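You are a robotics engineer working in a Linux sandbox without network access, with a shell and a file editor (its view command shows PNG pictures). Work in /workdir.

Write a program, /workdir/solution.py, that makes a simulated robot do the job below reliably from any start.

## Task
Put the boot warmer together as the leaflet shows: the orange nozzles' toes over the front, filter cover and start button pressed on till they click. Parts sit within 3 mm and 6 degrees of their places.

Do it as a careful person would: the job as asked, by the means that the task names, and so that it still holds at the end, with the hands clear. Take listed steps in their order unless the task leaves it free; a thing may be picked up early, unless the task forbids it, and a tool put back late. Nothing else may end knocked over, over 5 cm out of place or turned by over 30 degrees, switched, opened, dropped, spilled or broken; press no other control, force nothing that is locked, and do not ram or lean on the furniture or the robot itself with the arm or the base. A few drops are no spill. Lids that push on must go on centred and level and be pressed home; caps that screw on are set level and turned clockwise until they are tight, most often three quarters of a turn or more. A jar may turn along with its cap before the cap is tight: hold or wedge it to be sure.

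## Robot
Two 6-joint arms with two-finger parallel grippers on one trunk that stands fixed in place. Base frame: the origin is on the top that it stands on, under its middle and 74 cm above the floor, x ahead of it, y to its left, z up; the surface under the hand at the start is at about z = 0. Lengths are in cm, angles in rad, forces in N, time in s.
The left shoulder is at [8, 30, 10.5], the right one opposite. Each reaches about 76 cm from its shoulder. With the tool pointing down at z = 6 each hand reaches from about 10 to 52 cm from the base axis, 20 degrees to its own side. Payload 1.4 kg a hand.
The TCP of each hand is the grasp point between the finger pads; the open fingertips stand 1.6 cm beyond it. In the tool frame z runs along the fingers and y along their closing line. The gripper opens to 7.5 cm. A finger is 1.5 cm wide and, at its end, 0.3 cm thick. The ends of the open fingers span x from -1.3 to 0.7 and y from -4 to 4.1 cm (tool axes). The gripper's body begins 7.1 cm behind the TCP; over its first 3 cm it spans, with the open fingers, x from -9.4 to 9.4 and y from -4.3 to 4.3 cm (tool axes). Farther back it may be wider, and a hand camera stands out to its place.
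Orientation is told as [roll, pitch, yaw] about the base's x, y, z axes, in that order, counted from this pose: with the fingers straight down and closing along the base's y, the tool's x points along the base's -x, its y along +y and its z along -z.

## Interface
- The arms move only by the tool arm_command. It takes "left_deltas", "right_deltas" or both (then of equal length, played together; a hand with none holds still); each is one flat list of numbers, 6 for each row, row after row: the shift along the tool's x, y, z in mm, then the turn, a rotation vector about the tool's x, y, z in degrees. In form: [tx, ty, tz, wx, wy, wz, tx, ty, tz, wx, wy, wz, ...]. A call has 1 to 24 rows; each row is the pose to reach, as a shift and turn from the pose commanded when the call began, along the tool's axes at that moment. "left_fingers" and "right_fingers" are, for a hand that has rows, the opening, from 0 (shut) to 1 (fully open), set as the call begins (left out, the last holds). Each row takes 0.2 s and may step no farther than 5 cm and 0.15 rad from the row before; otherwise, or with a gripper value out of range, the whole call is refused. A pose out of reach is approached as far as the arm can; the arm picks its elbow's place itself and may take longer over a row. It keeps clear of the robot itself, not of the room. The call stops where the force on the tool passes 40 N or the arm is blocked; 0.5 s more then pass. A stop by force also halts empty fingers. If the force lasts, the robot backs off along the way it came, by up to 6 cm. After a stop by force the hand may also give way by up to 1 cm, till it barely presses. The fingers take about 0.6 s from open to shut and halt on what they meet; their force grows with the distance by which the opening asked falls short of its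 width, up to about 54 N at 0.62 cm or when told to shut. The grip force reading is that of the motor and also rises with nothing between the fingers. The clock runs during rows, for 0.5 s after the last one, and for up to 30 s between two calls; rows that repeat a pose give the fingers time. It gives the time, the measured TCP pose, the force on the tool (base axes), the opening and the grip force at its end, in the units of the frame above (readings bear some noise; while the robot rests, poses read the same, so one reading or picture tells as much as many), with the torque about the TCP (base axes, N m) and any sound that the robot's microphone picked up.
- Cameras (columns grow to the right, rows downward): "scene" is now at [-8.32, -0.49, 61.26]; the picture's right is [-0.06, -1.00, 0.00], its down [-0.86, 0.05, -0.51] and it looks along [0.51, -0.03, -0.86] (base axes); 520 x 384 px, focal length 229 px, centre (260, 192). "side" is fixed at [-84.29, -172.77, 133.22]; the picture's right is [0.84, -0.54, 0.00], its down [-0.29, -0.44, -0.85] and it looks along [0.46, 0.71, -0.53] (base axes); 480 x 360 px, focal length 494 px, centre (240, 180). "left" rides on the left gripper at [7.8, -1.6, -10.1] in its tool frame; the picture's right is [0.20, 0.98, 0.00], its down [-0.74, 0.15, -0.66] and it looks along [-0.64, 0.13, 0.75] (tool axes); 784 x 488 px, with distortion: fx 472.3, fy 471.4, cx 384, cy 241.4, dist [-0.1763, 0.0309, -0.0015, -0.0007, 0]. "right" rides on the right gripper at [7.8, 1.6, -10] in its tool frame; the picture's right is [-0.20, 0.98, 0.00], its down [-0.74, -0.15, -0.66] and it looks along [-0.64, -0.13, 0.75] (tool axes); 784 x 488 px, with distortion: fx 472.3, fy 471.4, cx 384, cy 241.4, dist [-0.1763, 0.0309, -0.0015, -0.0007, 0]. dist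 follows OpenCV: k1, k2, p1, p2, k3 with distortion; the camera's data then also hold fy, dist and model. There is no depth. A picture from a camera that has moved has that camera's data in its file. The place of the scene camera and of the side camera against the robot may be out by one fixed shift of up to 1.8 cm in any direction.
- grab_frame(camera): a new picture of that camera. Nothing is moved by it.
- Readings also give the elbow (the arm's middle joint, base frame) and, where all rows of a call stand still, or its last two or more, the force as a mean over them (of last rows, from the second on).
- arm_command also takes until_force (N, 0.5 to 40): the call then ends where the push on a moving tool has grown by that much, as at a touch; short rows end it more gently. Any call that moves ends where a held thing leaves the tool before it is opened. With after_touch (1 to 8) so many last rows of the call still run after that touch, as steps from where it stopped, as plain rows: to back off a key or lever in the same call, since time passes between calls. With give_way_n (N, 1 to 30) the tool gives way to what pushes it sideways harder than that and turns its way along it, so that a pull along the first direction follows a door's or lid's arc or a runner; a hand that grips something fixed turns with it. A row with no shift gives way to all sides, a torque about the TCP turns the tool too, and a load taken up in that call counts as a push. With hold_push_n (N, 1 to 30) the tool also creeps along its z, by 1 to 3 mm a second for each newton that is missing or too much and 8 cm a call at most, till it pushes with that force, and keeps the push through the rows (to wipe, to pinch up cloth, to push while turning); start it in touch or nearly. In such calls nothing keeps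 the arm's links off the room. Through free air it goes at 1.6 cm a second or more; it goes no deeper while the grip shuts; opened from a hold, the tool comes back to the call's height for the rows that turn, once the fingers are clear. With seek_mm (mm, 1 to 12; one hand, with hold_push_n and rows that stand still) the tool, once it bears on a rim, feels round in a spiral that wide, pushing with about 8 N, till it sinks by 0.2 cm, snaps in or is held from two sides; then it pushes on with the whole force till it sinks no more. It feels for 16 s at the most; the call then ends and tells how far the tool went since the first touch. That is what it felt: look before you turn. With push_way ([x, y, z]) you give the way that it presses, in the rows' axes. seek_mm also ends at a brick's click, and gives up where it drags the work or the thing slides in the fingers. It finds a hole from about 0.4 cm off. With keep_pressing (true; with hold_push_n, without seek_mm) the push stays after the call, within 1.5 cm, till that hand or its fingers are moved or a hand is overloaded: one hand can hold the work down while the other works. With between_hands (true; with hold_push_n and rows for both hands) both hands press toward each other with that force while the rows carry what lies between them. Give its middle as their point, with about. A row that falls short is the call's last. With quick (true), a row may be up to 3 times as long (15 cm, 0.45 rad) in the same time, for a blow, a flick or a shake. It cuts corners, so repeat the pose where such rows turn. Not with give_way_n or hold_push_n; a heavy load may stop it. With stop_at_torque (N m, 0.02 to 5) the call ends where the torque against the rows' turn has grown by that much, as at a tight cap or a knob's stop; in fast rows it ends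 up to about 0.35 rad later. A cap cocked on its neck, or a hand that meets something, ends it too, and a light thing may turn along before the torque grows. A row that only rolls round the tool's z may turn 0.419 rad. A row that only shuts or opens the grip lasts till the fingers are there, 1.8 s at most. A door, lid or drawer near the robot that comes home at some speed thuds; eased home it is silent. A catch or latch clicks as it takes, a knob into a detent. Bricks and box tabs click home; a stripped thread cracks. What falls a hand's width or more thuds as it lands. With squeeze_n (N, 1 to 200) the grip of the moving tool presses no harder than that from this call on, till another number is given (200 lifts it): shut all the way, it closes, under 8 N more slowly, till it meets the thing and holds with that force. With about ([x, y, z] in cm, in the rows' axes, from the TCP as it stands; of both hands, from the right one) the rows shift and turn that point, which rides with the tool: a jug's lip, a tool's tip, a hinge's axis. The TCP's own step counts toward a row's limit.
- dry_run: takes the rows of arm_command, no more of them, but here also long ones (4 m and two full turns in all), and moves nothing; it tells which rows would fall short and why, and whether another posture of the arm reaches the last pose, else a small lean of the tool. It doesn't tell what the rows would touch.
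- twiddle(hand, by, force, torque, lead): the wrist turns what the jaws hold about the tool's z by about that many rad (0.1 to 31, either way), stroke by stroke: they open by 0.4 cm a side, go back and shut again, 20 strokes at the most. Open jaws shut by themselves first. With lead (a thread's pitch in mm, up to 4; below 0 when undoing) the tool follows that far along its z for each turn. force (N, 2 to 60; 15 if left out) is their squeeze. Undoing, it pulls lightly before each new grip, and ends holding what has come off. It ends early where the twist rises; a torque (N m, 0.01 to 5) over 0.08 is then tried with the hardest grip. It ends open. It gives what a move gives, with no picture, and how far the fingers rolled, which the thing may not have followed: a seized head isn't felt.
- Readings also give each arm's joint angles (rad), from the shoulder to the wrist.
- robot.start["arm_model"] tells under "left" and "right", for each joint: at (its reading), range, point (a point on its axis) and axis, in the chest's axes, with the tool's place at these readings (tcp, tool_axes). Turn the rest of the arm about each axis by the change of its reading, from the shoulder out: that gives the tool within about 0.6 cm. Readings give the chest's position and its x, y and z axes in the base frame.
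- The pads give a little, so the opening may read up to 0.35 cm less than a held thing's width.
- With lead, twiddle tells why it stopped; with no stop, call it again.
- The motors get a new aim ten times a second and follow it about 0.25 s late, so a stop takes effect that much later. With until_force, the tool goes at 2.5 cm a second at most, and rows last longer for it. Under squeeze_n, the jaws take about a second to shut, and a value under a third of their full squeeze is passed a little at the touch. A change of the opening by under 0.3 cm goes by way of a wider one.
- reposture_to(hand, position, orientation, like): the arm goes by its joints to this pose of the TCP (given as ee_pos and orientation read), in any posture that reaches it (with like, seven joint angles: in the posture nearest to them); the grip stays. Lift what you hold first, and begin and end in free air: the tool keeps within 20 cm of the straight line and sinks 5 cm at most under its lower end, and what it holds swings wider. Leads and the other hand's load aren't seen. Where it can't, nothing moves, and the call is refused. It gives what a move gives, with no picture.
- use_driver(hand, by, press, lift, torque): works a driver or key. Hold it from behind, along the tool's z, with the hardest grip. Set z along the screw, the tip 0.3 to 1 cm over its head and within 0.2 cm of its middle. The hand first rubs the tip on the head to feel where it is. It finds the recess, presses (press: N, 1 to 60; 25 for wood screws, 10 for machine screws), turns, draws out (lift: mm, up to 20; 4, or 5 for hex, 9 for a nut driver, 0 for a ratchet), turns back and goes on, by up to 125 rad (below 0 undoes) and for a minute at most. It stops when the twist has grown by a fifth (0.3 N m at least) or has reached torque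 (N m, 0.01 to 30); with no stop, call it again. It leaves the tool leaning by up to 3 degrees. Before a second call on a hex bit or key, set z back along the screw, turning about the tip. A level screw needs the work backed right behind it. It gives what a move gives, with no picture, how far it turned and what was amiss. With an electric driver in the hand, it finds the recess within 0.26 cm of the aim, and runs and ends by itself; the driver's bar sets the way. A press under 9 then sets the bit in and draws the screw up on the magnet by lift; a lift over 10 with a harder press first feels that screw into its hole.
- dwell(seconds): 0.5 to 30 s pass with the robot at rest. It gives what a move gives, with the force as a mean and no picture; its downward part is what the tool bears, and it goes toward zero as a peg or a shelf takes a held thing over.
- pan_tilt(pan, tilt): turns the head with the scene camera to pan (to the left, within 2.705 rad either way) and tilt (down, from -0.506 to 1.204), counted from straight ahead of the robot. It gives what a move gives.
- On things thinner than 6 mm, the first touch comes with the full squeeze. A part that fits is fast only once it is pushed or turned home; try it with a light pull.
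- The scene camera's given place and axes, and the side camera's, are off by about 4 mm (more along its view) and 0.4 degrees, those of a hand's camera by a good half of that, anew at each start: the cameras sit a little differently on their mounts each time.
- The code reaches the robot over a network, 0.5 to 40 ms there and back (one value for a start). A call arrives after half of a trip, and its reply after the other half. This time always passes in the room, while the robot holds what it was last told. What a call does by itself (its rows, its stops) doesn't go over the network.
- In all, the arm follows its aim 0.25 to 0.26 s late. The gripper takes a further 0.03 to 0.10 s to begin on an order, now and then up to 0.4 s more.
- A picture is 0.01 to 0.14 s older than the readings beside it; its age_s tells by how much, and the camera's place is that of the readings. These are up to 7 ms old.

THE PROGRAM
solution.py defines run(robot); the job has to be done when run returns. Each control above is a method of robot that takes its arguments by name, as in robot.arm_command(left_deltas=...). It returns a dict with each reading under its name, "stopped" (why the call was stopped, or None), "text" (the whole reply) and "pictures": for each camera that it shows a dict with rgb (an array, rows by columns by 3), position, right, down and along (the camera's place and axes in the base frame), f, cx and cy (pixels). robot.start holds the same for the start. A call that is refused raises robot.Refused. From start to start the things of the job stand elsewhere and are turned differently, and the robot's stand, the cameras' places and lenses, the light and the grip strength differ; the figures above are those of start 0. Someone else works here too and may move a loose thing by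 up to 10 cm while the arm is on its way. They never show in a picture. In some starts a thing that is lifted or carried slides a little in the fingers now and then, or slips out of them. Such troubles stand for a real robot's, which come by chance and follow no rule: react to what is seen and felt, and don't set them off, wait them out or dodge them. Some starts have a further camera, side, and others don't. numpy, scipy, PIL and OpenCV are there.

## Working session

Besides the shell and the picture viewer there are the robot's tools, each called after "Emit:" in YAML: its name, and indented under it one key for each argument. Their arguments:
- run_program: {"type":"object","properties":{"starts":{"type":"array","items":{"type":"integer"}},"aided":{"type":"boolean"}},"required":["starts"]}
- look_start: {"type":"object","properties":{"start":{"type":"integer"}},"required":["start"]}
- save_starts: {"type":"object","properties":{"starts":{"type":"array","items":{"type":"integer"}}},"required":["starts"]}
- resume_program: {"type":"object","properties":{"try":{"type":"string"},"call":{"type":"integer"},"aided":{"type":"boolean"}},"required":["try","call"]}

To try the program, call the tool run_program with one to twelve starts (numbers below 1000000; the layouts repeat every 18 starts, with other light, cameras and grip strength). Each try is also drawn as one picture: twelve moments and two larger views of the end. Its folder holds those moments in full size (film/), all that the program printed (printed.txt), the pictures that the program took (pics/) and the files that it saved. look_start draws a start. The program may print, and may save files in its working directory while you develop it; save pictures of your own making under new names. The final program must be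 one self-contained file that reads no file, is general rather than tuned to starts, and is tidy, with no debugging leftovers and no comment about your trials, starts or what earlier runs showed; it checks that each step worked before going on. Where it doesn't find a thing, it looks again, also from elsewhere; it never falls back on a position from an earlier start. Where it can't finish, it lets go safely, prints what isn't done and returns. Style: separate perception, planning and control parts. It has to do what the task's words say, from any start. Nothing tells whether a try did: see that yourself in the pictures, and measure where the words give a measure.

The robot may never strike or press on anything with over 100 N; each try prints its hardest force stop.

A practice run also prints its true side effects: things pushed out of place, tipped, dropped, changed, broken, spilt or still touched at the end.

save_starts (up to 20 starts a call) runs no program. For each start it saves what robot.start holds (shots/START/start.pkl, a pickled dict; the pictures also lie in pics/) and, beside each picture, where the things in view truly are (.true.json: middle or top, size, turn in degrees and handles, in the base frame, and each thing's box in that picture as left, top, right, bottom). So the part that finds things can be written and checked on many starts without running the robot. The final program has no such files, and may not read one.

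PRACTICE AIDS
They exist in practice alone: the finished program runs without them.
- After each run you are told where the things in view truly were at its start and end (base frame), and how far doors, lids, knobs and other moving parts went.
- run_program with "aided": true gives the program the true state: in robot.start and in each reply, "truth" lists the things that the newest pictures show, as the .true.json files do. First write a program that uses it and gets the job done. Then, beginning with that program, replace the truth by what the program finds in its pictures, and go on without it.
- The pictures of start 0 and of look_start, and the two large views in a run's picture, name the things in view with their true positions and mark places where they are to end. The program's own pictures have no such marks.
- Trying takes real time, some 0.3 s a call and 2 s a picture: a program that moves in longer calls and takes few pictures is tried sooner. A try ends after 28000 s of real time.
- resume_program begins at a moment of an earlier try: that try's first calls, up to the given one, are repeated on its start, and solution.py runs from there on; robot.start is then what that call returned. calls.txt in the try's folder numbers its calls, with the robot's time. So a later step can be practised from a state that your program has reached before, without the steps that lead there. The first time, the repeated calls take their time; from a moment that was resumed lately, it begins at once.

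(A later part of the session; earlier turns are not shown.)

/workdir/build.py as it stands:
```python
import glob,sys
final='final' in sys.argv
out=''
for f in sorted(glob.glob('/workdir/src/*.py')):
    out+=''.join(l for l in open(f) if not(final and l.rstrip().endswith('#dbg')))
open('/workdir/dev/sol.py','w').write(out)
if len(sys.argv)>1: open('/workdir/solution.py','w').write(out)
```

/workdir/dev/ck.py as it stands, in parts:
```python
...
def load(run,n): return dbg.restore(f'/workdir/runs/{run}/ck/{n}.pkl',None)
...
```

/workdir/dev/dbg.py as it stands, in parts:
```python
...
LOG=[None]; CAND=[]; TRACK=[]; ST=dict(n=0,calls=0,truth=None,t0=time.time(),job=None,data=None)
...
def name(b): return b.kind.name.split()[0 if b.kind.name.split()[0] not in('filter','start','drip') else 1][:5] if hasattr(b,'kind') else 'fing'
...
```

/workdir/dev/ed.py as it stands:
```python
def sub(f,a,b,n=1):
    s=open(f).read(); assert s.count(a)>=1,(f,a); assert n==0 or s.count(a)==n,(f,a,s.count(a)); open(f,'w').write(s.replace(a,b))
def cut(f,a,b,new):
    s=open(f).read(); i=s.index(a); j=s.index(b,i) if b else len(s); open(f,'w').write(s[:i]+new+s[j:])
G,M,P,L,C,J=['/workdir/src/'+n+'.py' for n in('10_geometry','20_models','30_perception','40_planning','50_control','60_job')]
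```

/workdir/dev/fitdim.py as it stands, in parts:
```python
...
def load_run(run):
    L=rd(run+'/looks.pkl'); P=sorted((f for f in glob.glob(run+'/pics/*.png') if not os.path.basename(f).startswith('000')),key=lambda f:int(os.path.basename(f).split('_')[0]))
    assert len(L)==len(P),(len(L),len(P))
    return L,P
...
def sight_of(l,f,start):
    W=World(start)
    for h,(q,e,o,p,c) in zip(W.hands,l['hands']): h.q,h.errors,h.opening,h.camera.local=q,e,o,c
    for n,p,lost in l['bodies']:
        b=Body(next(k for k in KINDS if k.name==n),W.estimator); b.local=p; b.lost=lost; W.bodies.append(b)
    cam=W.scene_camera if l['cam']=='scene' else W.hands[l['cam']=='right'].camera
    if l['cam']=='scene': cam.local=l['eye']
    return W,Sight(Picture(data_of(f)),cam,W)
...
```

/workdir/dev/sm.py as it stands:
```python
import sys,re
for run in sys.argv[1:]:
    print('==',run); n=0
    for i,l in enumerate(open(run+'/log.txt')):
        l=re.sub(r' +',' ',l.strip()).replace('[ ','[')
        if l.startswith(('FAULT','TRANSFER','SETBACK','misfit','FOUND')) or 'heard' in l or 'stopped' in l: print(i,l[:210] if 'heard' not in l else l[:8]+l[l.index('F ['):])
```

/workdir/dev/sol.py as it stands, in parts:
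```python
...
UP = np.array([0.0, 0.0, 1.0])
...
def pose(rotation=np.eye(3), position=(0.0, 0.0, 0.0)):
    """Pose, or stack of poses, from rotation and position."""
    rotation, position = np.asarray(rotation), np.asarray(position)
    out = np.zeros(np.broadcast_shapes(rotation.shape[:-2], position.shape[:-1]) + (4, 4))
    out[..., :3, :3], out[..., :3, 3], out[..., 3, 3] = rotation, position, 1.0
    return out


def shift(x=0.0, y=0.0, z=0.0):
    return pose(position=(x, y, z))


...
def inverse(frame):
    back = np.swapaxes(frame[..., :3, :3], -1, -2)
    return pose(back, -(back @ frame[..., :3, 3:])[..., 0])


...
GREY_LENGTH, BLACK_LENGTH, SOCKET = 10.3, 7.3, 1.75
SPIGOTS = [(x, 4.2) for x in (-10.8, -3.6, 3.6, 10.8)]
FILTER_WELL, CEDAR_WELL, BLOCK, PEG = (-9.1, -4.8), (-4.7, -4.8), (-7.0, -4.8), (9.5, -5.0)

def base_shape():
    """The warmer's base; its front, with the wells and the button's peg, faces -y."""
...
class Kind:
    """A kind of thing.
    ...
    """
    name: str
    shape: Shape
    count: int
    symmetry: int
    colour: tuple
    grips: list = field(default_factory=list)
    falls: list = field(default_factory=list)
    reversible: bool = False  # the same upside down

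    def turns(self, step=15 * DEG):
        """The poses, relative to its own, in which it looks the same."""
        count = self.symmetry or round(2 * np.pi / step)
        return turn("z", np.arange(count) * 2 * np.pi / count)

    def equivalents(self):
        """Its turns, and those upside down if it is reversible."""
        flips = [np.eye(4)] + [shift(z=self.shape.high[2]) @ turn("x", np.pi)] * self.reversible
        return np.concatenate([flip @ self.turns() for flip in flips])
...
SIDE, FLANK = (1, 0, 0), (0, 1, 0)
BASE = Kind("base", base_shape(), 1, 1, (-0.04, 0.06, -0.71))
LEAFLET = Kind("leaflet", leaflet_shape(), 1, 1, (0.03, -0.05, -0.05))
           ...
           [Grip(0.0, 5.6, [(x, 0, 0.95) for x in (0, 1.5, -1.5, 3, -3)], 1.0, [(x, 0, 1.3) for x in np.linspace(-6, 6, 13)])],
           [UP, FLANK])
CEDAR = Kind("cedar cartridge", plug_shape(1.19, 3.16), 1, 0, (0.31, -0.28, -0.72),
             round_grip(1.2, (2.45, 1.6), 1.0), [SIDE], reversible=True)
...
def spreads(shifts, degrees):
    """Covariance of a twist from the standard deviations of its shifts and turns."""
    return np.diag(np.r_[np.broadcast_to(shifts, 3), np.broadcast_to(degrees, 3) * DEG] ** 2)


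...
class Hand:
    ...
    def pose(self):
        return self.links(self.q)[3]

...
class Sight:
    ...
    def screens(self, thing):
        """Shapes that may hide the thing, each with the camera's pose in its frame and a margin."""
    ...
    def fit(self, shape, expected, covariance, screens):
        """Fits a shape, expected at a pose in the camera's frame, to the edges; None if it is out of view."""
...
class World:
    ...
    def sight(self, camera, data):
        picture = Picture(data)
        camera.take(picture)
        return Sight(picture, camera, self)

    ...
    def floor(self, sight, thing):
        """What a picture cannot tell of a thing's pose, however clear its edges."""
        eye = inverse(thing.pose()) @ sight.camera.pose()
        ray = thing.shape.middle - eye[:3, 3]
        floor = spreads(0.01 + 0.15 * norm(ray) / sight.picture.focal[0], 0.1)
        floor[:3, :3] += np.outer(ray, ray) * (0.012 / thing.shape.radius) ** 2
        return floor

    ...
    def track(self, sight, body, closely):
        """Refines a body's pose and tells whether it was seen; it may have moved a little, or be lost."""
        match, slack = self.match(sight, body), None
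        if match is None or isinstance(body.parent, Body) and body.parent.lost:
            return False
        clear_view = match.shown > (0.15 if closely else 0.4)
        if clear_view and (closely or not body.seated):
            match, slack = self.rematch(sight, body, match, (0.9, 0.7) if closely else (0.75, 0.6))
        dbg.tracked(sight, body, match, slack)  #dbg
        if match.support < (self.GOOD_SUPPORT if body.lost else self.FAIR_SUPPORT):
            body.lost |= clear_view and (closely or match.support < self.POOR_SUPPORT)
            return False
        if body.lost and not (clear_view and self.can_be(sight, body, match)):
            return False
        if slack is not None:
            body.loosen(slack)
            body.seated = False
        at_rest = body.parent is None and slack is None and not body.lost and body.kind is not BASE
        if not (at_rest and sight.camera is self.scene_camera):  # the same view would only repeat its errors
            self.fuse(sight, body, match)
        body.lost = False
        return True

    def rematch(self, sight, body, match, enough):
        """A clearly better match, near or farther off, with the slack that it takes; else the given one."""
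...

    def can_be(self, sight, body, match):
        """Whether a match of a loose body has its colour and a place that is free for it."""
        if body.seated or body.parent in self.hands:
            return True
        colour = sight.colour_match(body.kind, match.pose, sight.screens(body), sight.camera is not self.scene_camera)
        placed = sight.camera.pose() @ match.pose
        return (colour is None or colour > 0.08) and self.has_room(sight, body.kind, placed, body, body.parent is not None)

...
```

```bash
cd /workdir && grep -n "LOOK" runs/023_start158/log.txt | head -40 | cut -c1-260
```

```text
8:#7 LOOK 0 scene  
11:#9 LOOK 1 right fing:0.97/0.4 fing:0.98/0.5 base:0.88/0.8 pan:0.89/0.5 grey:0.96/1.0 teal:1.00/0.6 black:0.90/0.7 orang:0.91/0.6 grey:0.97/1.0 grey:0.94/1.0 black:0.95/0.4 butto:1.00/1.0 | err base[ 0.04  0.   -0.15]t0/0.0
13:#11 LOOK 2 right fing:0.60/0.7 fing:0.46/0.6 base:0.92/0.7 pan:0.92/0.6 orang:0.94/1.0 grey:0.96/1.0 black:1.00/0.2 | err base[ 0.06 -0.08 -0.15]t0/0.1
15:#13 LOOK 3 right fing:0.61/0.7 fing:0.29/0.6 base:0.93/0.6 pan:0.96/0.5 grey:0.96/1.0 orang:0.90/0.4 teal:0.95/0.7 orang:0.98/0.4 black:1.00/0.2 black:0.95/0.4 air:0.85/0.2 teal:1.00/0.2 cedar:0.97/0.3 | err base[ 0.08 -0.05 -0.16]t0/0.1
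18:#16 LOOK 4 left fing:0.55/0.7 fing:0.31/0.6 base:0.88/0.9 pan:0.95/0.3 grey:0.90/0.9 cover:0.91/0.1 black:0.93/0.8 orang:0.95/0.5 teal:0.95/0.3 grey:0.93/0.9 air:0.87/0.9 | err base[ 0.09 -0.04 -0.15]t0/0.1
20:#18 LOOK 5 left fing:0.75/0.5 fing:0.62/0.5 base:0.93/0.6 pan:0.97/0.8 grey:1.00/0.1 black:1.00/0.1 cover:0.96/0.4 black:0.94/0.8 air:0.78/1.0 | err base[ 0.09 -0.03 -0.15]t0/0.0
22:#20 LOOK 6 left fing:0.77/0.5 fing:0.67/0.5 base:0.88/0.7 grey:0.89/0.8 teal:0.91/0.3 orang:0.88/0.4 cover:0.83/0.9 air:0.86/0.3 cedar:0.93/0.3 | err base[ 0.08 -0.03 -0.15]t0/0.0
26:#23 LOOK 7 left fing:0.77/0.5 fing:0.65/0.5 base:0.87/0.1 pan:0.95/0.6 orang:0.89/0.4 black:0.98/0.2 teal:0.98/1.0 | err base[ 0.09 -0.02 -0.15]t0/0.0
28:#25 LOOK 8 left base:0.74/0.1 pan:0.97/0.7 orang:0.89/0.4 teal:0.99/0.6 | err base[ 0.09 -0.02 -0.15]t0/0.0
43:#37 LOOK 9 scene base:0.91/1.0 pan:0.87/1.0? grey:0.92/1.0 grey:0.87/1.0 grey:0.89/0.9 cover:0.93/1.0 orang:0.86/1.0 grey:0.95/1.0 orang:0.94/1.0 black:0.89/1.0 teal:0.91/1.0 black:0.92/1.0 teal:0.99/1.0 air:0.90/1.0 butto:0.99/1.0 cedar:0.94/1.0 | err base
46:#39 LOOK 10 right base:0.86/0.3 pan:0.97/0.6 orang:0.88/0.3 black:0.96/0.2 teal:0.99/0.3 | err base[ 0.11 -0.02 -0.15]t0/0.0
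48:#41 LOOK 11 right pan:0.82/0.6* base:0.86/0.2 orang:0.90/0.3 black:0.95/0.2 teal:0.91/0.1 | err base[ 0.11 -0.02 -0.15]t0/0.0 pan[ 7.26 -0.66 -0.02]t0/0.0
52:#43 LOOK 12 scene base:0.91/1.0 pan:0.66/1.0 grey:0.93/1.0 grey:0.86/1.0 grey:0.89/0.9 cover:0.93/1.0 orang:0.86/1.0 grey:0.95/1.0 orang:0.94/1.0 black:0.90/1.0 teal:0.91/1.0 black:0.92/1.0 teal:0.99/1.0 air:0.90/1.0 butto:0.99/1.0 cedar:0.94/1.0 | err base
56:#46 LOOK 13 right pan:0.88/0.6 base:0.92/0.1 black:0.93/0.8 grey:0.96/0.3 teal:0.91/0.2 | err base[ 0.13 -0.03 -0.15]t0/0.0 pan[ 7.32 -0.63 -0.02]t0/0.0
58:#48 LOOK 14 right pan:0.89/0.6 base:0.81/0.0 black:0.96/0.5 grey:0.94/0.1 | err base[ 0.13 -0.03 -0.15]t0/0.0 pan[ 7.32 -0.67 -0.03]t0/0.1
65:#55 LOOK 15 right pan:0.87/0.4 base:0.86/0.1 black:0.96/0.4 grey:0.97/0.2 | err base[ 0.13 -0.03 -0.15]t0/0.0 pan[ 7.27 -0.6  -0.04]t1/0.6
67:#57 LOOK 16 right pan:0.85/0.4 base:0.86/0.2 air:0.88/1.0 butto:0.99/0.5 | err base[ 0.15  0.   -0.14]t0/0.1 pan[ 7.07 -1.58 -0.13]t1/0.8
69:#59 LOOK 17 right pan:0.83/0.4 base:0.84/0.2 air:0.87/1.0 butto:0.99/0.6 | err base[ 0.14  0.01 -0.14]t0/0.0 pan[ 7.1  -1.58 -0.  ]t1/0.2
79:#69 LOOK 18 right pan:0.83/0.4 base:0.91/0.2 air:0.87/1.0 butto:0.99/0.5 | err base[ 0.15  0.01 -0.14]t0/0.1 pan[ 7.08 -1.55 -0.12]t1/1.1
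80:#70 LOOK 19 left base:0.87/0.7 pan:0.59/0.8 grey:0.89/0.4 black:0.94/0.9 cover:0.89/0.5 grey:0.92/0.9 cedar:0.93/0.6 | err base[ 0.13  0.01 -0.14]t0/0.0 pan[ 7.07 -1.55 -0.1 ]t1/0.9
82:#72 LOOK 20 right pan:0.84/0.4 base:0.92/0.2 air:0.88/1.0 butto:0.99/0.5 | err base[ 0.13  0.01 -0.14]t0/0.0 pan[ 7.06 -1.62 -0.08]t0/0.2
83:#73 LOOK 21 left base:0.88/0.6 pan:0.61/0.8 grey:0.87/0.4 black:0.94/0.9 cover:0.89/0.5 grey:0.90/0.9 cedar:0.92/0.6 | err base[ 0.13  0.02 -0.14]t0/0.0 pan[ 7.05 -1.62 -0.05]t0/0.3
87:#77 LOOK 22 right base:0.81/0.3 pan:0.93/0.2* air:0.85/0.8 butto:0.96/0.6 | err base[ 0.11 -0.   -0.14]t0/0.0 pan[ 6.49 -1.33 -0.85]t0/3.4
88:#78 LOOK 23 left base:0.85/0.7 pan:0.48/0.3 grey:0.90/0.6 black:0.93/0.9 orang:0.95/0.2 teal:0.83/0.1 cover:0.92/0.5 grey:0.92/0.9 cedar:0.94/0.8 | err base[ 0.11  0.01 -0.13]t0/0.0 pan[ 6.49 -1.31 -0.85]t0/3.4
92:#81 LOOK 24 right pan:0.83/0.4* base:0.88/0.2 air:0.88/1.0 butto:0.98/0.5 | err base[ 0.13  0.06 -0.13]t0/0.0 pan[ 7.05 -1.49 -0.08]t1/0.8
93:#82 LOOK 25 left base:0.90/0.9 pan:0.59/0.8 grey:0.95/0.5 black:0.94/0.8 cover:0.90/0.4 grey:0.89/0.9 cedar:0.92/0.5 | err base[ 0.12  0.06 -0.13]t0/0.0 pan[ 7.05 -1.51 -0.03]t1/0.9
95:#84 LOOK 26 right pan:0.83/0.4 base:0.91/0.2 air:0.89/1.0 butto:0.99/0.5 | err base[ 0.12  0.06 -0.13]t0/0.0 pan[ 7.06 -1.49 -0.02]t0/0.2
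96:#85 LOOK 27 left base:0.88/0.6 pan:0.63/0.8 grey:0.92/0.4 black:0.91/0.9 cover:0.90/0.5 grey:0.89/0.9 cedar:0.94/0.6 | err base[ 0.13  0.07 -0.13]t0/0.0 pan[ 7.07 -1.49  0.  ]t0/0.2
101:#90 LOOK 28 right base:0.82/0.3 pan:0.92/0.2* air:0.83/0.8 butto:0.96/0.6 | err base[ 0.1   0.05 -0.13]t0/0.0 pan[ 6.45 -1.25 -0.83]t1/3.3
102:#91 LOOK 29 left base:0.86/0.7 pan:0.44/0.3 grey:0.92/0.6 black:0.94/0.9 orang:0.96/0.2 teal:0.80/0.1 cover:0.92/0.5 grey:0.91/0.9 cedar:0.94/0.8 | err base[ 0.11  0.07 -0.13]t0/0.1 pan[ 6.46 -1.24 -0.83]t1/3.3
106:#94 LOOK 30 right pan:0.82/0.4* base:0.87/0.2 air:0.90/1.0 butto:0.98/0.5 | err base[ 0.14  0.09 -0.13]t0/0.1 pan[ 7.11 -1.46 -0.05]t0/0.5
107:#95 LOOK 31 left base:0.89/0.9 pan:0.66/0.8* grey:0.96/0.5 black:0.95/0.9 cover:0.89/0.4 grey:0.91/0.9 cedar:0.95/0.7 | err base[ 0.14  0.11 -0.13]t0/0.1 pan[ 5.84 -1.27  0.02]t0/0.7
109:#97 LOOK 32 right pan:0.81/0.4* base:0.91/0.2 air:0.90/1.0 butto:0.99/0.5 | err base[ 0.15  0.1  -0.13]t0/0.1 pan[ 7.17 -1.31 -0.06]t0/0.3
110:#98 LOOK 33 left base:0.87/0.6 pan:0.61/0.8 grey:0.92/0.4 black:0.95/0.7 cover:0.90/0.5 grey:0.91/0.9 cedar:0.95/0.6 | err base[ 0.14  0.12 -0.13]t0/0.1 pan[ 7.19 -1.32 -0.03]t0/0.2
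115:#103 LOOK 34 right base:0.81/0.3 pan:0.84/0.3 air:0.83/0.8 butto:0.97/0.6 | err base[ 0.13  0.1  -0.13]t0/0.1 pan[ 7.11 -1.48 -0.04]t1/1.1
116:#104 LOOK 35 left base:0.87/0.6 pan:0.56/0.6 grey:0.95/0.6 black:0.95/0.9 orang:0.95/0.3 teal:0.82/0.1 cover:0.92/0.5 grey:0.90/0.9 cedar:0.95/0.8 | err base[ 0.14  0.11 -0.12]t0/0.1 pan[ 7.1  -1.47 -0.05]t1/0.9
120:#107 LOOK 36 right base:0.82/0.4 pan:0.86/0.5 air:0.91/1.0 butto:0.99/0.2 | err base[ 0.15  0.13 -0.12]t0/0.1 pan[ 7.15 -1.47 -0.12]t0/1.7
125:#111 LOOK 37 scene base:0.90/0.9 pan:0.76/0.9 grey:0.92/1.0 grey:0.85/1.0 grey:0.88/0.9 cover:0.93/1.0 orang:0.87/1.0 grey:0.95/1.0 orang:0.95/1.0 black:0.89/1.0 teal:0.92/1.0 black:0.92/1.0 teal:0.99/1.0 air:0.93/1.0 butto:0.96/1.0 cedar:0.92/1.0 | err ba
128:#113 LOOK 38 right grey:0.92/0.5 cedar:0.80/1.0 | err base[ 0.11  0.06 -0.13]t0/0.1 pan[ 7.09 -1.55 -0.13]t0/1.7
130:#115 LOOK 39 right grey:0.96/0.2 cedar:0.77/1.0 | err base[ 0.1   0.06 -0.12]t0/0.1 pan[ 7.09 -1.55 -0.13]t0/1.7
```

```bash
cd /workdir/dev && rm -f faults.json.bak && mv faults.json faults.json.bak && python3 - <<'E'
from ed import *
sub(M,'''    reversible: bool = False  # the same upside down
''','''    reversible: bool = False  # the same upside down
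    pitch: float = 0.0        # of features that repeat along its x
''')
sub(M,'''SPIGOTS = [(x, 4.2) for x in (-10.8, -3.6, 3.6, 10.8)]
''','''PITCH = 7.2
SPIGOTS = [(number * PITCH, 4.2) for number in (-1.5, -0.5, 0.5, 1.5)]
''')
sub(M,'''BASE = Kind("base", base_shape(), 1, 1, (-0.04, 0.06, -0.71))''','''BASE = Kind("base", base_shape(), 1, 1, (-0.04, 0.06, -0.71), pitch=PITCH)''')
sub(M,'''           [UP, FLANK])
CEDAR''','''           [UP, FLANK], pitch=PITCH)
CEDAR''')
sub(P,'''            match, slack = self.rematch(sight, body, match, (0.9, 0.7) if closely else (0.75, 0.6))
''','''            match, slack = self.rematch(sight, body, match, (0.9, 0.7) if closely else (0.75, 0.6))
        if clear_view and body.kind.pitch and match.support < 0.92:
            match = self.realign(sight, body, match)
''')
sub(P,'''    def can_be(self, sight, body, match):''','''    def realign(self, sight, body, match):
        """A row of like features also matches one pitch off; moves the body along if that suits clearly better."""
        for step in (shift(x=body.kind.pitch), shift(x=-body.kind.pitch)):
            other = sight.fit(body.shape, match.pose @ step, self.floor(sight, body), sight.screens(body))
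            dbg.realigned(sight, body, match, other)  #dbg
            if other and other.support > match.support + 0.06 and other.shown > 0.6 * match.shown:
                body.local, body.seated = body.local @ step, False
                return other
        return match

    def can_be(self, sight, body, match):''')
s=open('dbg.py').read()
s=s.replace("SEEN={}\n","SEEN={}\ndef realigned(sight,body,match,other):\n    if other and other.support>match.support-0.03: TRACK.append(f'[ALIAS {name(body)} {match.support:.2f}/{match.shown:.1f}>{other.support:.2f}/{other.shown:.1f}]')\n")
open('dbg.py','w').write(s)
E
cd .. && python3 build.py && cat dev/t_sup.py | head -30; cat > dev/t_alias.py <<'E'
from fitdim import *
dbg.LOG[0]=open('/dev/null','w')
start=pickle.load(open('/workdir/shots/0/start.pkl','rb'))
for run in sys.argv[1:]:
    L,Pp=load_run('/workdir/runs/'+run); out={'drip pan':[],'base':[]}
    for l,f in list(zip(L,Pp))[1:70]:
        W,s=sight_of(l,f,start)
        for b in W.bodies:
            if b.kind.pitch and not b.lost:
                sc=s.screens(b); fl=W.floor(s,b); P0=inverse(s.camera.pose())@b.pose()
                m=s.fit(b.shape,P0,fl+spreads(.05,.3),sc)
                if m is None or m.shown<0.15: continue
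                o=[s.fit(b.shape,m.pose@shift(x=k*7.2),fl,sc) for k in(1,-1)]
                o=[x for x in o if x and x.shown>0.6*m.shown]
                if o:
                    o=max(o,key=lambda x:x.support); out[b.kind.name].append((round(o.support-m.support,2),l['n'],l['cam'][0],round(m.support,2),round(m.shown,1),round(o.shown,1)))
    for k,v in out.items():
        print(run,k,len(v),*[f'{a[0]}@{a[1]}{a[2]}({a[3]}/{a[4]}>{a[5]})' for a in (v if run.endswith('158') and k!='base' else sorted(v)[::-1][:6])])
E
cd dev && python3 t_alias.py 023_start158 023_start146 023_start157 023_start159 023_start161
```

```text
import sys,re,numpy as np,collections
D=collections.defaultdict(list)
for r in sys.argv[1:]:
    for l in open(r+'/log.txt'):
        if ' LOOK ' in l and l.split()[3]=='scene' and 'LOST' not in l:
            for k,s,sh,fl in re.findall(r'(\w+):([\d.]+)/([\d.]+)([*?]*)',l.split('|')[0]):
                if float(sh)>0.4 and not fl: D[k].append((float(s),r[-3:],l.split()[2],sh))
for k,v in D.items():
    a=np.array([x[0] for x in v]); print(k,len(a),np.percentile(a,[0,1,5,50]).round(2),'<.72:',(a<.72).sum(),sorted(v)[:5])
023_start158 drip pan 58 -0.25@1r(0.89/0.5>0.5) -0.04@2r(0.94/0.6>0.6) -0.05@3r(0.96/0.5>0.4) -0.1@4l(0.95/0.3>0.3) -0.06@5l(0.97/0.8>0.5) -0.1@7l(0.96/0.6>0.4) -0.08@8l(0.97/0.7>0.5) -0.18@9s(0.87/1.0>0.9) -0.09@10r(0.97/0.6>0.4) 0.14@11r(0.82/0.6>0.5) 0.21@12s(0.65/1.0>1.0) 0.07@13r(0.9/0.6>0.8) 0.05@14r(0.89/0.6>0.7) 0.02@15r(0.86/0.4>0.4) 0.03@16r(0.84/0.4>0.4) 0.03@17r(0.84/0.4>0.4) 0.01@18r(0.83/0.4>0.4) 0.14@19l(0.61/0.8>0.7) 0.03@20r(0.84/0.4>0.4) 0.19@21l(0.62/0.8>0.7) -0.01@22r(0.95/0.2>0.2) -0.01@23l(0.5/0.3>0.4) 0.02@24r(0.84/0.4>0.4) 0.2@25l(0.6/0.7>0.7) 0.03@26r(0.82/0.4>0.4) 0.17@27l(0.66/0.8>0.7) -0.0@28r(0.94/0.2>0.2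) 0.01@29l(0.47/0.3>0.4) 0.03@30r(0.82/0.4>0.4) 0.09@31l(0.65/0.7>0.7) 0.03@32r(0.81/0.4>0.4) 0.16@33l(0.67/0.8>0.8) 0.0@34r(0.81/0.3>0.2) 0.18@35l(0.55/0.5>0.6) 0.01@36r(0.86/0.5>0.6) 0.15@37s(0.76/0.9>0.8) 0.03@43r(0.41/0.2>0.2) 0.02@44r(0.16/0.2>0.3) 0.15@45s(0.77/0.9>0.8) 0.09@46r(0.83/0.4>0.4) 0.0@47r(0.95/0.2>0.2) 0.04@48r(0.89/0.3>0.3) 0.22@49r(0.71/0.4>0.4) 0.22@50r(0.7/0.4>0.4) 0.16@51r(0.76/0.4>0.5) 0.11@52l(0.73/0.7>0.7) 0.21@53r(0.71/0.4>0.4) 0.12@54l(0.72/0.7>0.7) 0.18@55r(0.74/0.5>0.5) 0.11@56l(0.75/0.6>0.7) 0.18@57r(0.78/0.4>0.4) 0.18@58s(0.75/0.9>0.9) 0.17@61s(0.76/0.9>0.9) 0.35@65r(0.6/0.2>0.3) 0.11@66l(0.67/0.7>0.7) 0.35@67r(0.59/0.2>0.3) 0.03@68l(0.77/0.5>0.6) 0.37@69r(0.57/0.3>0.3)
023_start158 base 54 0.07@65r(0.79/0.2>0.2) 0.02@16r(0.87/0.2>0.1) 0.01@17r(0.84/0.2>0.1) 0.0@30r(0.87/0.2>0.1) -0.0@24r(0.88/0.2>0.1) -0.01@46r(0.87/0.2>0.1)
023_start146 drip pan 47 -0.04@66r(0.88/0.2>0.3) -0.04@49r(0.89/0.2>0.3) -0.06@19r(0.97/0.7>0.5) -0.07@28l(0.92/0.6>0.6) -0.08@58r(0.88/0.3>0.3) -0.08@54r(0.8/0.3>0.4)
023_start146 base 48 -0.07@30l(0.73/0.4>0.3) -0.1@31l(0.85/0.4>0.3) -0.11@7r(0.94/0.2>0.2) -0.16@6l(0.86/0.7>0.5) -0.2@66r(0.77/0.3>0.3) -0.21@49r(0.79/0.3>0.3)
023_start157 drip pan 51 0.06@61s(0.69/0.3>0.3) 0.05@67s(0.71/0.3>0.3) 0.05@65s(0.68/0.3>0.3) 0.05@63s(0.7/0.3>0.3) 0.03@59s(0.68/0.3>0.3) -0.0@49r(0.94/0.3>0.3)
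023_start157 base 54 0.02@47r(0.86/0.2>0.2) -0.01@45r(0.89/0.2>0.2) -0.08@24l(0.86/0.4>0.3) -0.09@23l(0.75/0.4>0.3) -0.11@19l(0.85/0.2>0.2) -0.12@51r(0.94/0.2>0.1)
023_start159 drip pan 55 -0.0@50r(0.71/0.7>0.5) 0.0@46r(0.96/0.3>0.3) -0.0@44r(0.91/0.3>0.3) 0.0@19r(0.97/0.4>0.3) -0.0@18r(0.97/0.4>0.4) -0.01@66r(0.91/0.2>0.3)
023_start159 base 55 0.02@69r(0.92/0.3>0.2) 0.01@44r(0.9/0.2>0.2) -0.01@42r(0.86/0.2>0.2) -0.09@28r(0.92/0.3>0.2) -0.14@12l(0.76/0.5>0.4) -0.19@24l(0.94/0.4>0.4)
023_start161 drip pan 57 -0.01@50r(0.83/0.3>0.3) -0.01@46r(0.89/0.2>0.2) -0.02@48r(0.9/0.3>0.3) -0.03@9r(0.95/0.6>0.4) -0.04@30l(0.95/0.7>0.6) -0.04@28l(0.94/0.7>0.6)
023_start161 base 55 0.01@46r(0.85/0.2>0.2) -0.01@48r(0.9/0.2>0.2) -0.15@12r(0.88/0.5>0.6) -0.15@11r(0.84/0.4>0.5) -0.16@40r(0.85/0.3>0.4) -0.2@39r(0.88/0.4>0.4)
```

```bash
cd /workdir/dev && cat t_ins.py | head -40; python3 t_ins.py ../runs/018* ../runs/016* ../runs/023* 2>&1 | tail -40 | cut -c1-330
```

```text
import sys,re,numpy as np
NM={'drip pan':'pan','air filter':'air','cedar cartridge':'cedar','start button':'butto','filter cover':'cover','grey tube':'grey','black tube':'black','teal nozzle':'teal','orange nozzle':'orang'}
rows=[]
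for r in sys.argv[1:]:
    T=open(r+'/log.txt').read().split('TRANSFER ')[1:]
    for t in T:
        L=t.split('CHECKPOINT')[0].split('\n'); k=' '.join(L[0].split()[:2])
        if '-> slot' not in L[0] or 'FAULT' in t.split('CHECKPOINT')[0]: continue
        hand=L[0].split()[2]; mi=[i for i,l in enumerate(L) if 'misfit' in l]
        looks=[l for l in L if ' LOOK ' in l and l.split()[3]==hand]
        if len(looks)<7 or not mi: continue
        x=looks[4]; e=re.findall(r'(\w+)\[([^\]]*)\]',x.split('|')[1]) if '|' in x else []
        v=lambda s:np.array(s.split(),float)
        eb=[v(b) for a,b in e if a=='base']; ep=sorted([v(b) for a,b in e if a==NM[k]],key=np.linalg.norm)
        if not eb or not ep: continue
        d=ep[0]-eb[0]; m=L[mi[0]].split()[-3:]
        rows.append((np.hypot(*d[:2]),d[2],k,r[-12:],len(looks),m,' '.join(x.split('|')[0].split()[4:])[:110],re.search(r'tilt (\d+)',L[0])[1]))
for k in NM:
    R=[r for r in rows if r[2]==k]; a=np.array([r[0] for r in R]); h=np.array([float(r[5][1]) for r in R]); z=np.array([r[1] for r in R])
    print(f'{k:16s} n{len(R)} lat med {np.median(a):.2f} p90 {np.percentile(a,90):.2f} max {a.max():.2f} | z {z.mean():.2f}+-{z.std():.2f} | height med {np.median(h):.2f} p90 {np.percentile(h,90):.2f} max {h.max():.2f} | retries {sum(r[4]>7 for r in R)}')
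for r in sorted(rows,key=lambda r:-r[0])[:16]: print(f'{r[0]:.2f} {r[1]:.2f}',*r[2:])
drip pan         n5 lat med 0.09 p90 4.33 max 7.14 | z 0.16+-0.03 | height med 0.07 p90 0.14 max 0.15 | retries 1
air filter       n10 lat med 0.20 p90 0.26 max 0.26 | z 0.00+-0.07 | height med 0.30 p90 0.44 max 0.61 | retries 7
cedar cartridge  n8 lat med 0.13 p90 0.22 max 0.23 | z 0.04+-0.09 | height med 0.36 p90 0.51 max 0.61 | retries 2
start button     n7 lat med 0.09 p90 0.18 max 0.20 | z 0.17+-0.04 | height med 0.23 p90 0.30 max 0.32 | retries 5
filter cover     n6 lat med 0.08 p90 0.11 max 0.11 | z 0.17+-0.03 | height med 0.33 p90 0.48 max 0.56 | retries 2
grey tube        n23 lat med 0.11 p90 0.17 max 0.28 | z 0.20+-0.05 | height med 0.32 p90 0.57 max 0.64 | retries 4
black tube       n10 lat med 0.07 p90 0.12 max 0.16 | z 0.16+-0.03 | height med 0.35 p90 0.63 max 0.68 | retries 0
teal nozzle      n10 lat med 0.05 p90 0.07 max 0.08 | z 0.16+-0.03 | height med 0.38 p90 0.53 max 0.63 | retries 1
orange nozzle    n11 lat med 0.11 p90 0.41 max 0.65 | z 0.16+-0.10 | height med 0.33 p90 0.60 max 1.09 | retries 2
7.14 0.14 drip pan 023_start158 15 ['0.72', '-0.85', '3.4'] pan:0.83/0.4 base:0.84/0.2 air:0.87/1.0 butto:0.99/0.6 10
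0.65 -0.01 orange nozzle 023_start158 7 ['0.38', '1.09', '1.1'] orang:0.81/0.7 60
0.41 0.38 orange nozzle 023_start159 9 ['0.07', '0.18', '0.4'] orang:0.77/0.9 black:0.67/0.3 60
0.36 0.15 orange nozzle 016_start130 8 ['0.10', '0.11', '0.2'] orang:0.78/0.9 black:0.62/0.1 50
0.34 0.01 orange nozzle 023_start157 7 ['0.23', '0.60', '0.7'] orang:0.76/0.9 black:0.46/0.1 60
0.28 0.14 grey tube 018_start139 9 ['0.65', '0.04', '1.8'] base:0.98/0.1 pan:0.86/0.2 grey:0.85/0.7 grey:0.67/0.7 grey:0.94/0.2 teal:0.96/0.7 butto:0.94/1.0 30
0.26 -0.02 air filter 023_start161 13 ['0.10', '0.17', '1.4'] base:0.87/0.3 pan:0.92/0.3 grey:0.94/0.4 air:0.81/0.6 black:0.97/1.0 20
0.26 0.01 air filter 023_start146 7 ['0.03', '0.27', '2.9'] base:0.73/0.5 pan:0.88/0.7 air:0.79/0.6 grey:0.93/1.0 grey:0.78/0.7 cover:0.90/0.7 grey:0.74/0.7 30
0.25 -0.09 air filter 016_start131 8 ['0.08', '0.14', '0.0'] base:0.88/0.5 pan:0.89/0.7 grey:0.79/0.7 grey:0.98/0.2 air:0.80/0.6 black:0.97/0.6 orang:0.94/1.0 teal:1.00/0. 20
0.23 -0.09 cedar cartridge 023_start157 7 ['0.13', '0.47', '3.7'] base:0.81/0.4 pan:0.97/0.4 cedar:0.88/0.5 air:0.82/0.2 orang:0.88/1.0 black:0.94/0.6 grey:0.92/0.9 butto:1.00/ 10
0.22 0.04 cedar cartridge 023_start158 7 ['0.23', '0.20', '0.5'] base:0.88/0.3 pan:0.28/0.1 cedar:0.89/0.5 orang:0.88/1.0 grey:0.94/0.2 black:0.97/0.2 teal:1.00/1.0 20
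0.22 -0.08 air filter 023_start160 7 ['0.15', '0.31', '0.1'] base:0.78/0.3 pan:0.94/0.4 air:0.80/0.6 orang:0.91/1.0 cedar:0.93/0.6 teal:0.99/1.0 butto:0.99/0.7 10
0.21 0.17 grey tube 018_start141 8 ['0.09', '0.02', '0.3'] base:0.68/0.0 pan:0.79/0.3 grey:0.82/0.7* cover:0.93/0.1 grey:0.91/0.6 grey:0.92/0.8 grey:0.91/0.6 teal:1.00/0 40
0.20 0.05 air filter 023_start157 7 ['0.13', '0.29', '0.3'] base:0.75/0.5 pan:0.88/0.4 air:0.75/0.6 black:1.00/0.2 grey:0.88/0.7 teal:0.99/0.6 orang:0.85/0.4 cedar:0.94/0 20
0.20 0.23 start button 023_start161 12 ['0.08', '0.17', '0.0'] base:0.79/0.3 pan:0.90/0.3 cover:0.91/0.9 butto:0.96/0.6 teal:0.95/0.2 orang:0.94/0.2 19
0.20 -0.07 air filter 023_start159 9 ['0.09', '0.32', '0.9'] base:0.76/0.3 pan:0.95/0.4 air:0.77/0.6 grey:0.92/0.1 cedar:0.92/0.6 teal:1.00/0.6 butto:0.99/1.0 10
```

```bash
cd /workdir && python3 dev/sm.py runs/023_start160 | head -60 | cut -c1-200
```

```text
== runs/023_start160
8 FOUND base[39.2 -23.2 3.4]t0 pan[37.8 -3.1 0.8]t0 leafl[64.3 -24.6 12.5]t0 teal[37.1 12.8 3.4]t0 teal[36.7 -43.9 3.4]t0 butto[36.4 19.7 0.8]t0 grey[49.1 -50.4 5.1]t0 orang[29.4 -53.2 3.2]t0 cedar[25
25 FOUND grey[14.4 -33.6 5.2]t0 black[11.8 -47.5 3.6]t0 MISSING ['air filter']
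29 FOUND MISSING ['air filter']
33 FOUND MISSING ['air filter']
37 FOUND MISSING ['air filter']
41 FOUND MISSING ['air filter']
45 FOUND MISSING ['air filter']
50 FOUND MISSING ['air filter']
55 FOUND MISSING ['air filter']
60 FOUND MISSING ['air filter']
63 FOUND MISSING ['air filter']
67 FOUND MISSING ['air filter']
70 FOUND MISSING ['air filter']
72 TRANSFER drip pan right at [37.8 -3.2 -0.1] -> slot [43.3 -23. 5. ] lean 0 tilt 25 wide 6.7 cost 4.1 real 175s
90 misfit drip pan 0.08 0.15 0.5
97 FOUND air[19.8 -45.3 1.6]t0 MISSING []
98 TRANSFER cedar cartridge right at [25.3 -60.5 -0. ] -> slot [34. -18.8 5.4] lean 0 tilt 10 wide 4.6 cost 0.0 real 219s
118 misfit cedar cartridge 0.16 0.32 0.4
125 TRANSFER air filter right at [19.8 -45.3 -0. ] -> slot [33.8 -14.4 5.4] lean 0 tilt 10 wide 5.4 cost 0.0 real 259s
144 misfit air filter 0.15 0.31 0.1
151 TRANSFER start button right at [36.3 19.5 -0. ] -> slot [34.8 -33. 5.2] lean 0 tilt 35 wide 3.9 cost 2.4 real 298s
165 FAULT hover start button up 1.0 tilt 6
169 SETBACK fault injected
174 FOUND MISSING ['start button']
177 FOUND butto[34.1 -37.5 6.1]t2 MISSING []
182 TRANSFER start button right at [34.4 -37.6 5.2] -> slot [34.8 -33. 5.2] lean 0 tilt 10 wide 5.0 cost 0.7 real 351s
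256 SETBACK the start button does not go in
261 TRANSFER start button right at [34.9 -33. 7. ] -> table [19.5 -4.5 0. ] lean 0 tilt 8 wide 5.0 cost 6.0 real 469s
273 TRANSFER start button right at [19.6 -4.4 0. ] -> slot [34.7 -33. 5.2] lean 0 tilt 30 wide 5.0 cost 1.5 real 485s
351 SETBACK the start button does not go in
356 TRANSFER start button right at [35.5 -33.1 7.1] -> table [19.5 -4.5 0. ] lean 0 tilt 29 wide 5.0 cost 6.0 real 623s
368 TRANSFER start button right at [19.6 -4.3 0. ] -> slot [34.8 -33.1 5.2] lean 0 tilt 10 wide 5.0 cost 2.5 real 650s
448 SETBACK the start button does not go in
455 TRANSFER start button right at [35.2 -33.3 12.8] -> table [19.5 -9. 0. ] lean 0 tilt 7 wide 5.0 cost 6.0 real 826s
468 TRANSFER start button right at [19.7 -9. 0. ] -> slot [34.8 -33.1 5.2] lean 0 tilt 10 wide 5.0 cost 3.8 real 855s
538 SETBACK the start button does not go in
544 TRANSFER start button right at [34.4 -33.2 12.4] -> table [19.5 -4.5 0. ] lean 0 tilt 9 wide 5.0 cost 6.0 real 1015s
556 TRANSFER start button right at [19.6 -4.3 0. ] -> slot [34.8 -33.1 5.2] lean 0 tilt 30 wide 5.0 cost 4.6 real 1040s
634 SETBACK the start button does not go in
639 TRANSFER start button right at [35.5 -33.1 7. ] -> table [18. 6. 0.] lean 0 tilt 29 wide 5.0 cost 6.0 real 1204s
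651 TRANSFER start button right at [17.9 6.2 0. ] -> slot [34.9 -33.1 5.2] lean 0 tilt 10 wide 5.0 cost 5.7 real 1231s
730 SETBACK the start button does not go in
737 TRANSFER start button right at [34.8 -33.4 12.4] -> table [22.5 -42. 0. ] lean 0 tilt 10 wide 5.0 cost 6.0 real 1402s
749 TRANSFER start button right at [22.4 -42. 0. ] -> slot [34.8 -33.2 5.2] lean 0 tilt 30 wide 5.0 cost 6.9 real 1433s
821 SETBACK the start button does not go in
827 TRANSFER start button right at [34.9 -31.7 11.4] -> table [19.5 -13.5 0. ] lean 0 tilt 32 wide 5.0 cost 6.3 real 1585s
840 TRANSFER start button left at [19.7 -13.4 -0. ] -> table [18. 4.5 0. ] lean 0 tilt 10 wide 5.0 cost 3.0 real 1606s
863 TRANSFER start button left at [18.1 4.8 0. ] -> table [18. 3. 0.] lean 0 tilt 10 wide 5.0 cost 3.0 real 1638s
885 TRANSFER start button left at [17.8 3.1 0. ] -> table [18. 3. 0.] lean 0 tilt 10 wide 5.0 cost 3.0 real 1668s
907 TRANSFER start button left at [18. 3.2 0. ] -> table [18. 7.5 0. ] lean 0 tilt 10 wide 5.0 cost 3.0 real 1697s
927 TRANSFER start button left at [17.9 7.7 0. ] -> table [18. 6. 0.] lean 0 tilt 10 wide 5.0 cost 3.0 real 1729s
947 TRANSFER start button left at [17.9 6.2 0. ] -> table [18. 7.5 0. ] lean 0 tilt 10 wide 5.0 cost 3.0 real 1759s
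968 TRANSFER start button left at [17.9 7.7 0. ] -> table [18. 9. 0.] lean 0 tilt 10 wide 5.0 cost 3.0 real 1791s
990 TRANSFER start button left at [17.9 9.2 0. ] -> table [18. 6. 0.] lean 0 tilt 10 wide 5.0 cost 3.0 real 1826s
1013 TRANSFER start button left at [17.8 6.2 0. ] -> table [18. 9. 0.] lean 0 tilt 10 wide 5.0 cost 3.0 real 1861s
1033 TRANSFER start button left at [17.9 9.2 0. ] -> table [18. 4.5 0. ] lean 0 tilt 10 wide 5.0 cost 3.0 real 1892s
1053 TRANSFER start button left at [17.8 4.7 0. ] -> table [18. 4.5 0. ] lean 0 tilt 10 wide 5.0 cost 3.0 real 1922s
1076 TRANSFER start button left at [18. 4.7 0. ] -> table [18. 9. 0.] lean 0 tilt 10 wide 5.0 cost 3.0 real 1956s
1096 TRANSFER start button left at [17.9 9.2 0. ] -> table [18. 3. 0.] lean 0 tilt 10 wide 5.0 cost 3.0 real 1985sException ignored on flushing sys.stdout:
BrokenPipeError: [Errno 32] Broken pipe
```

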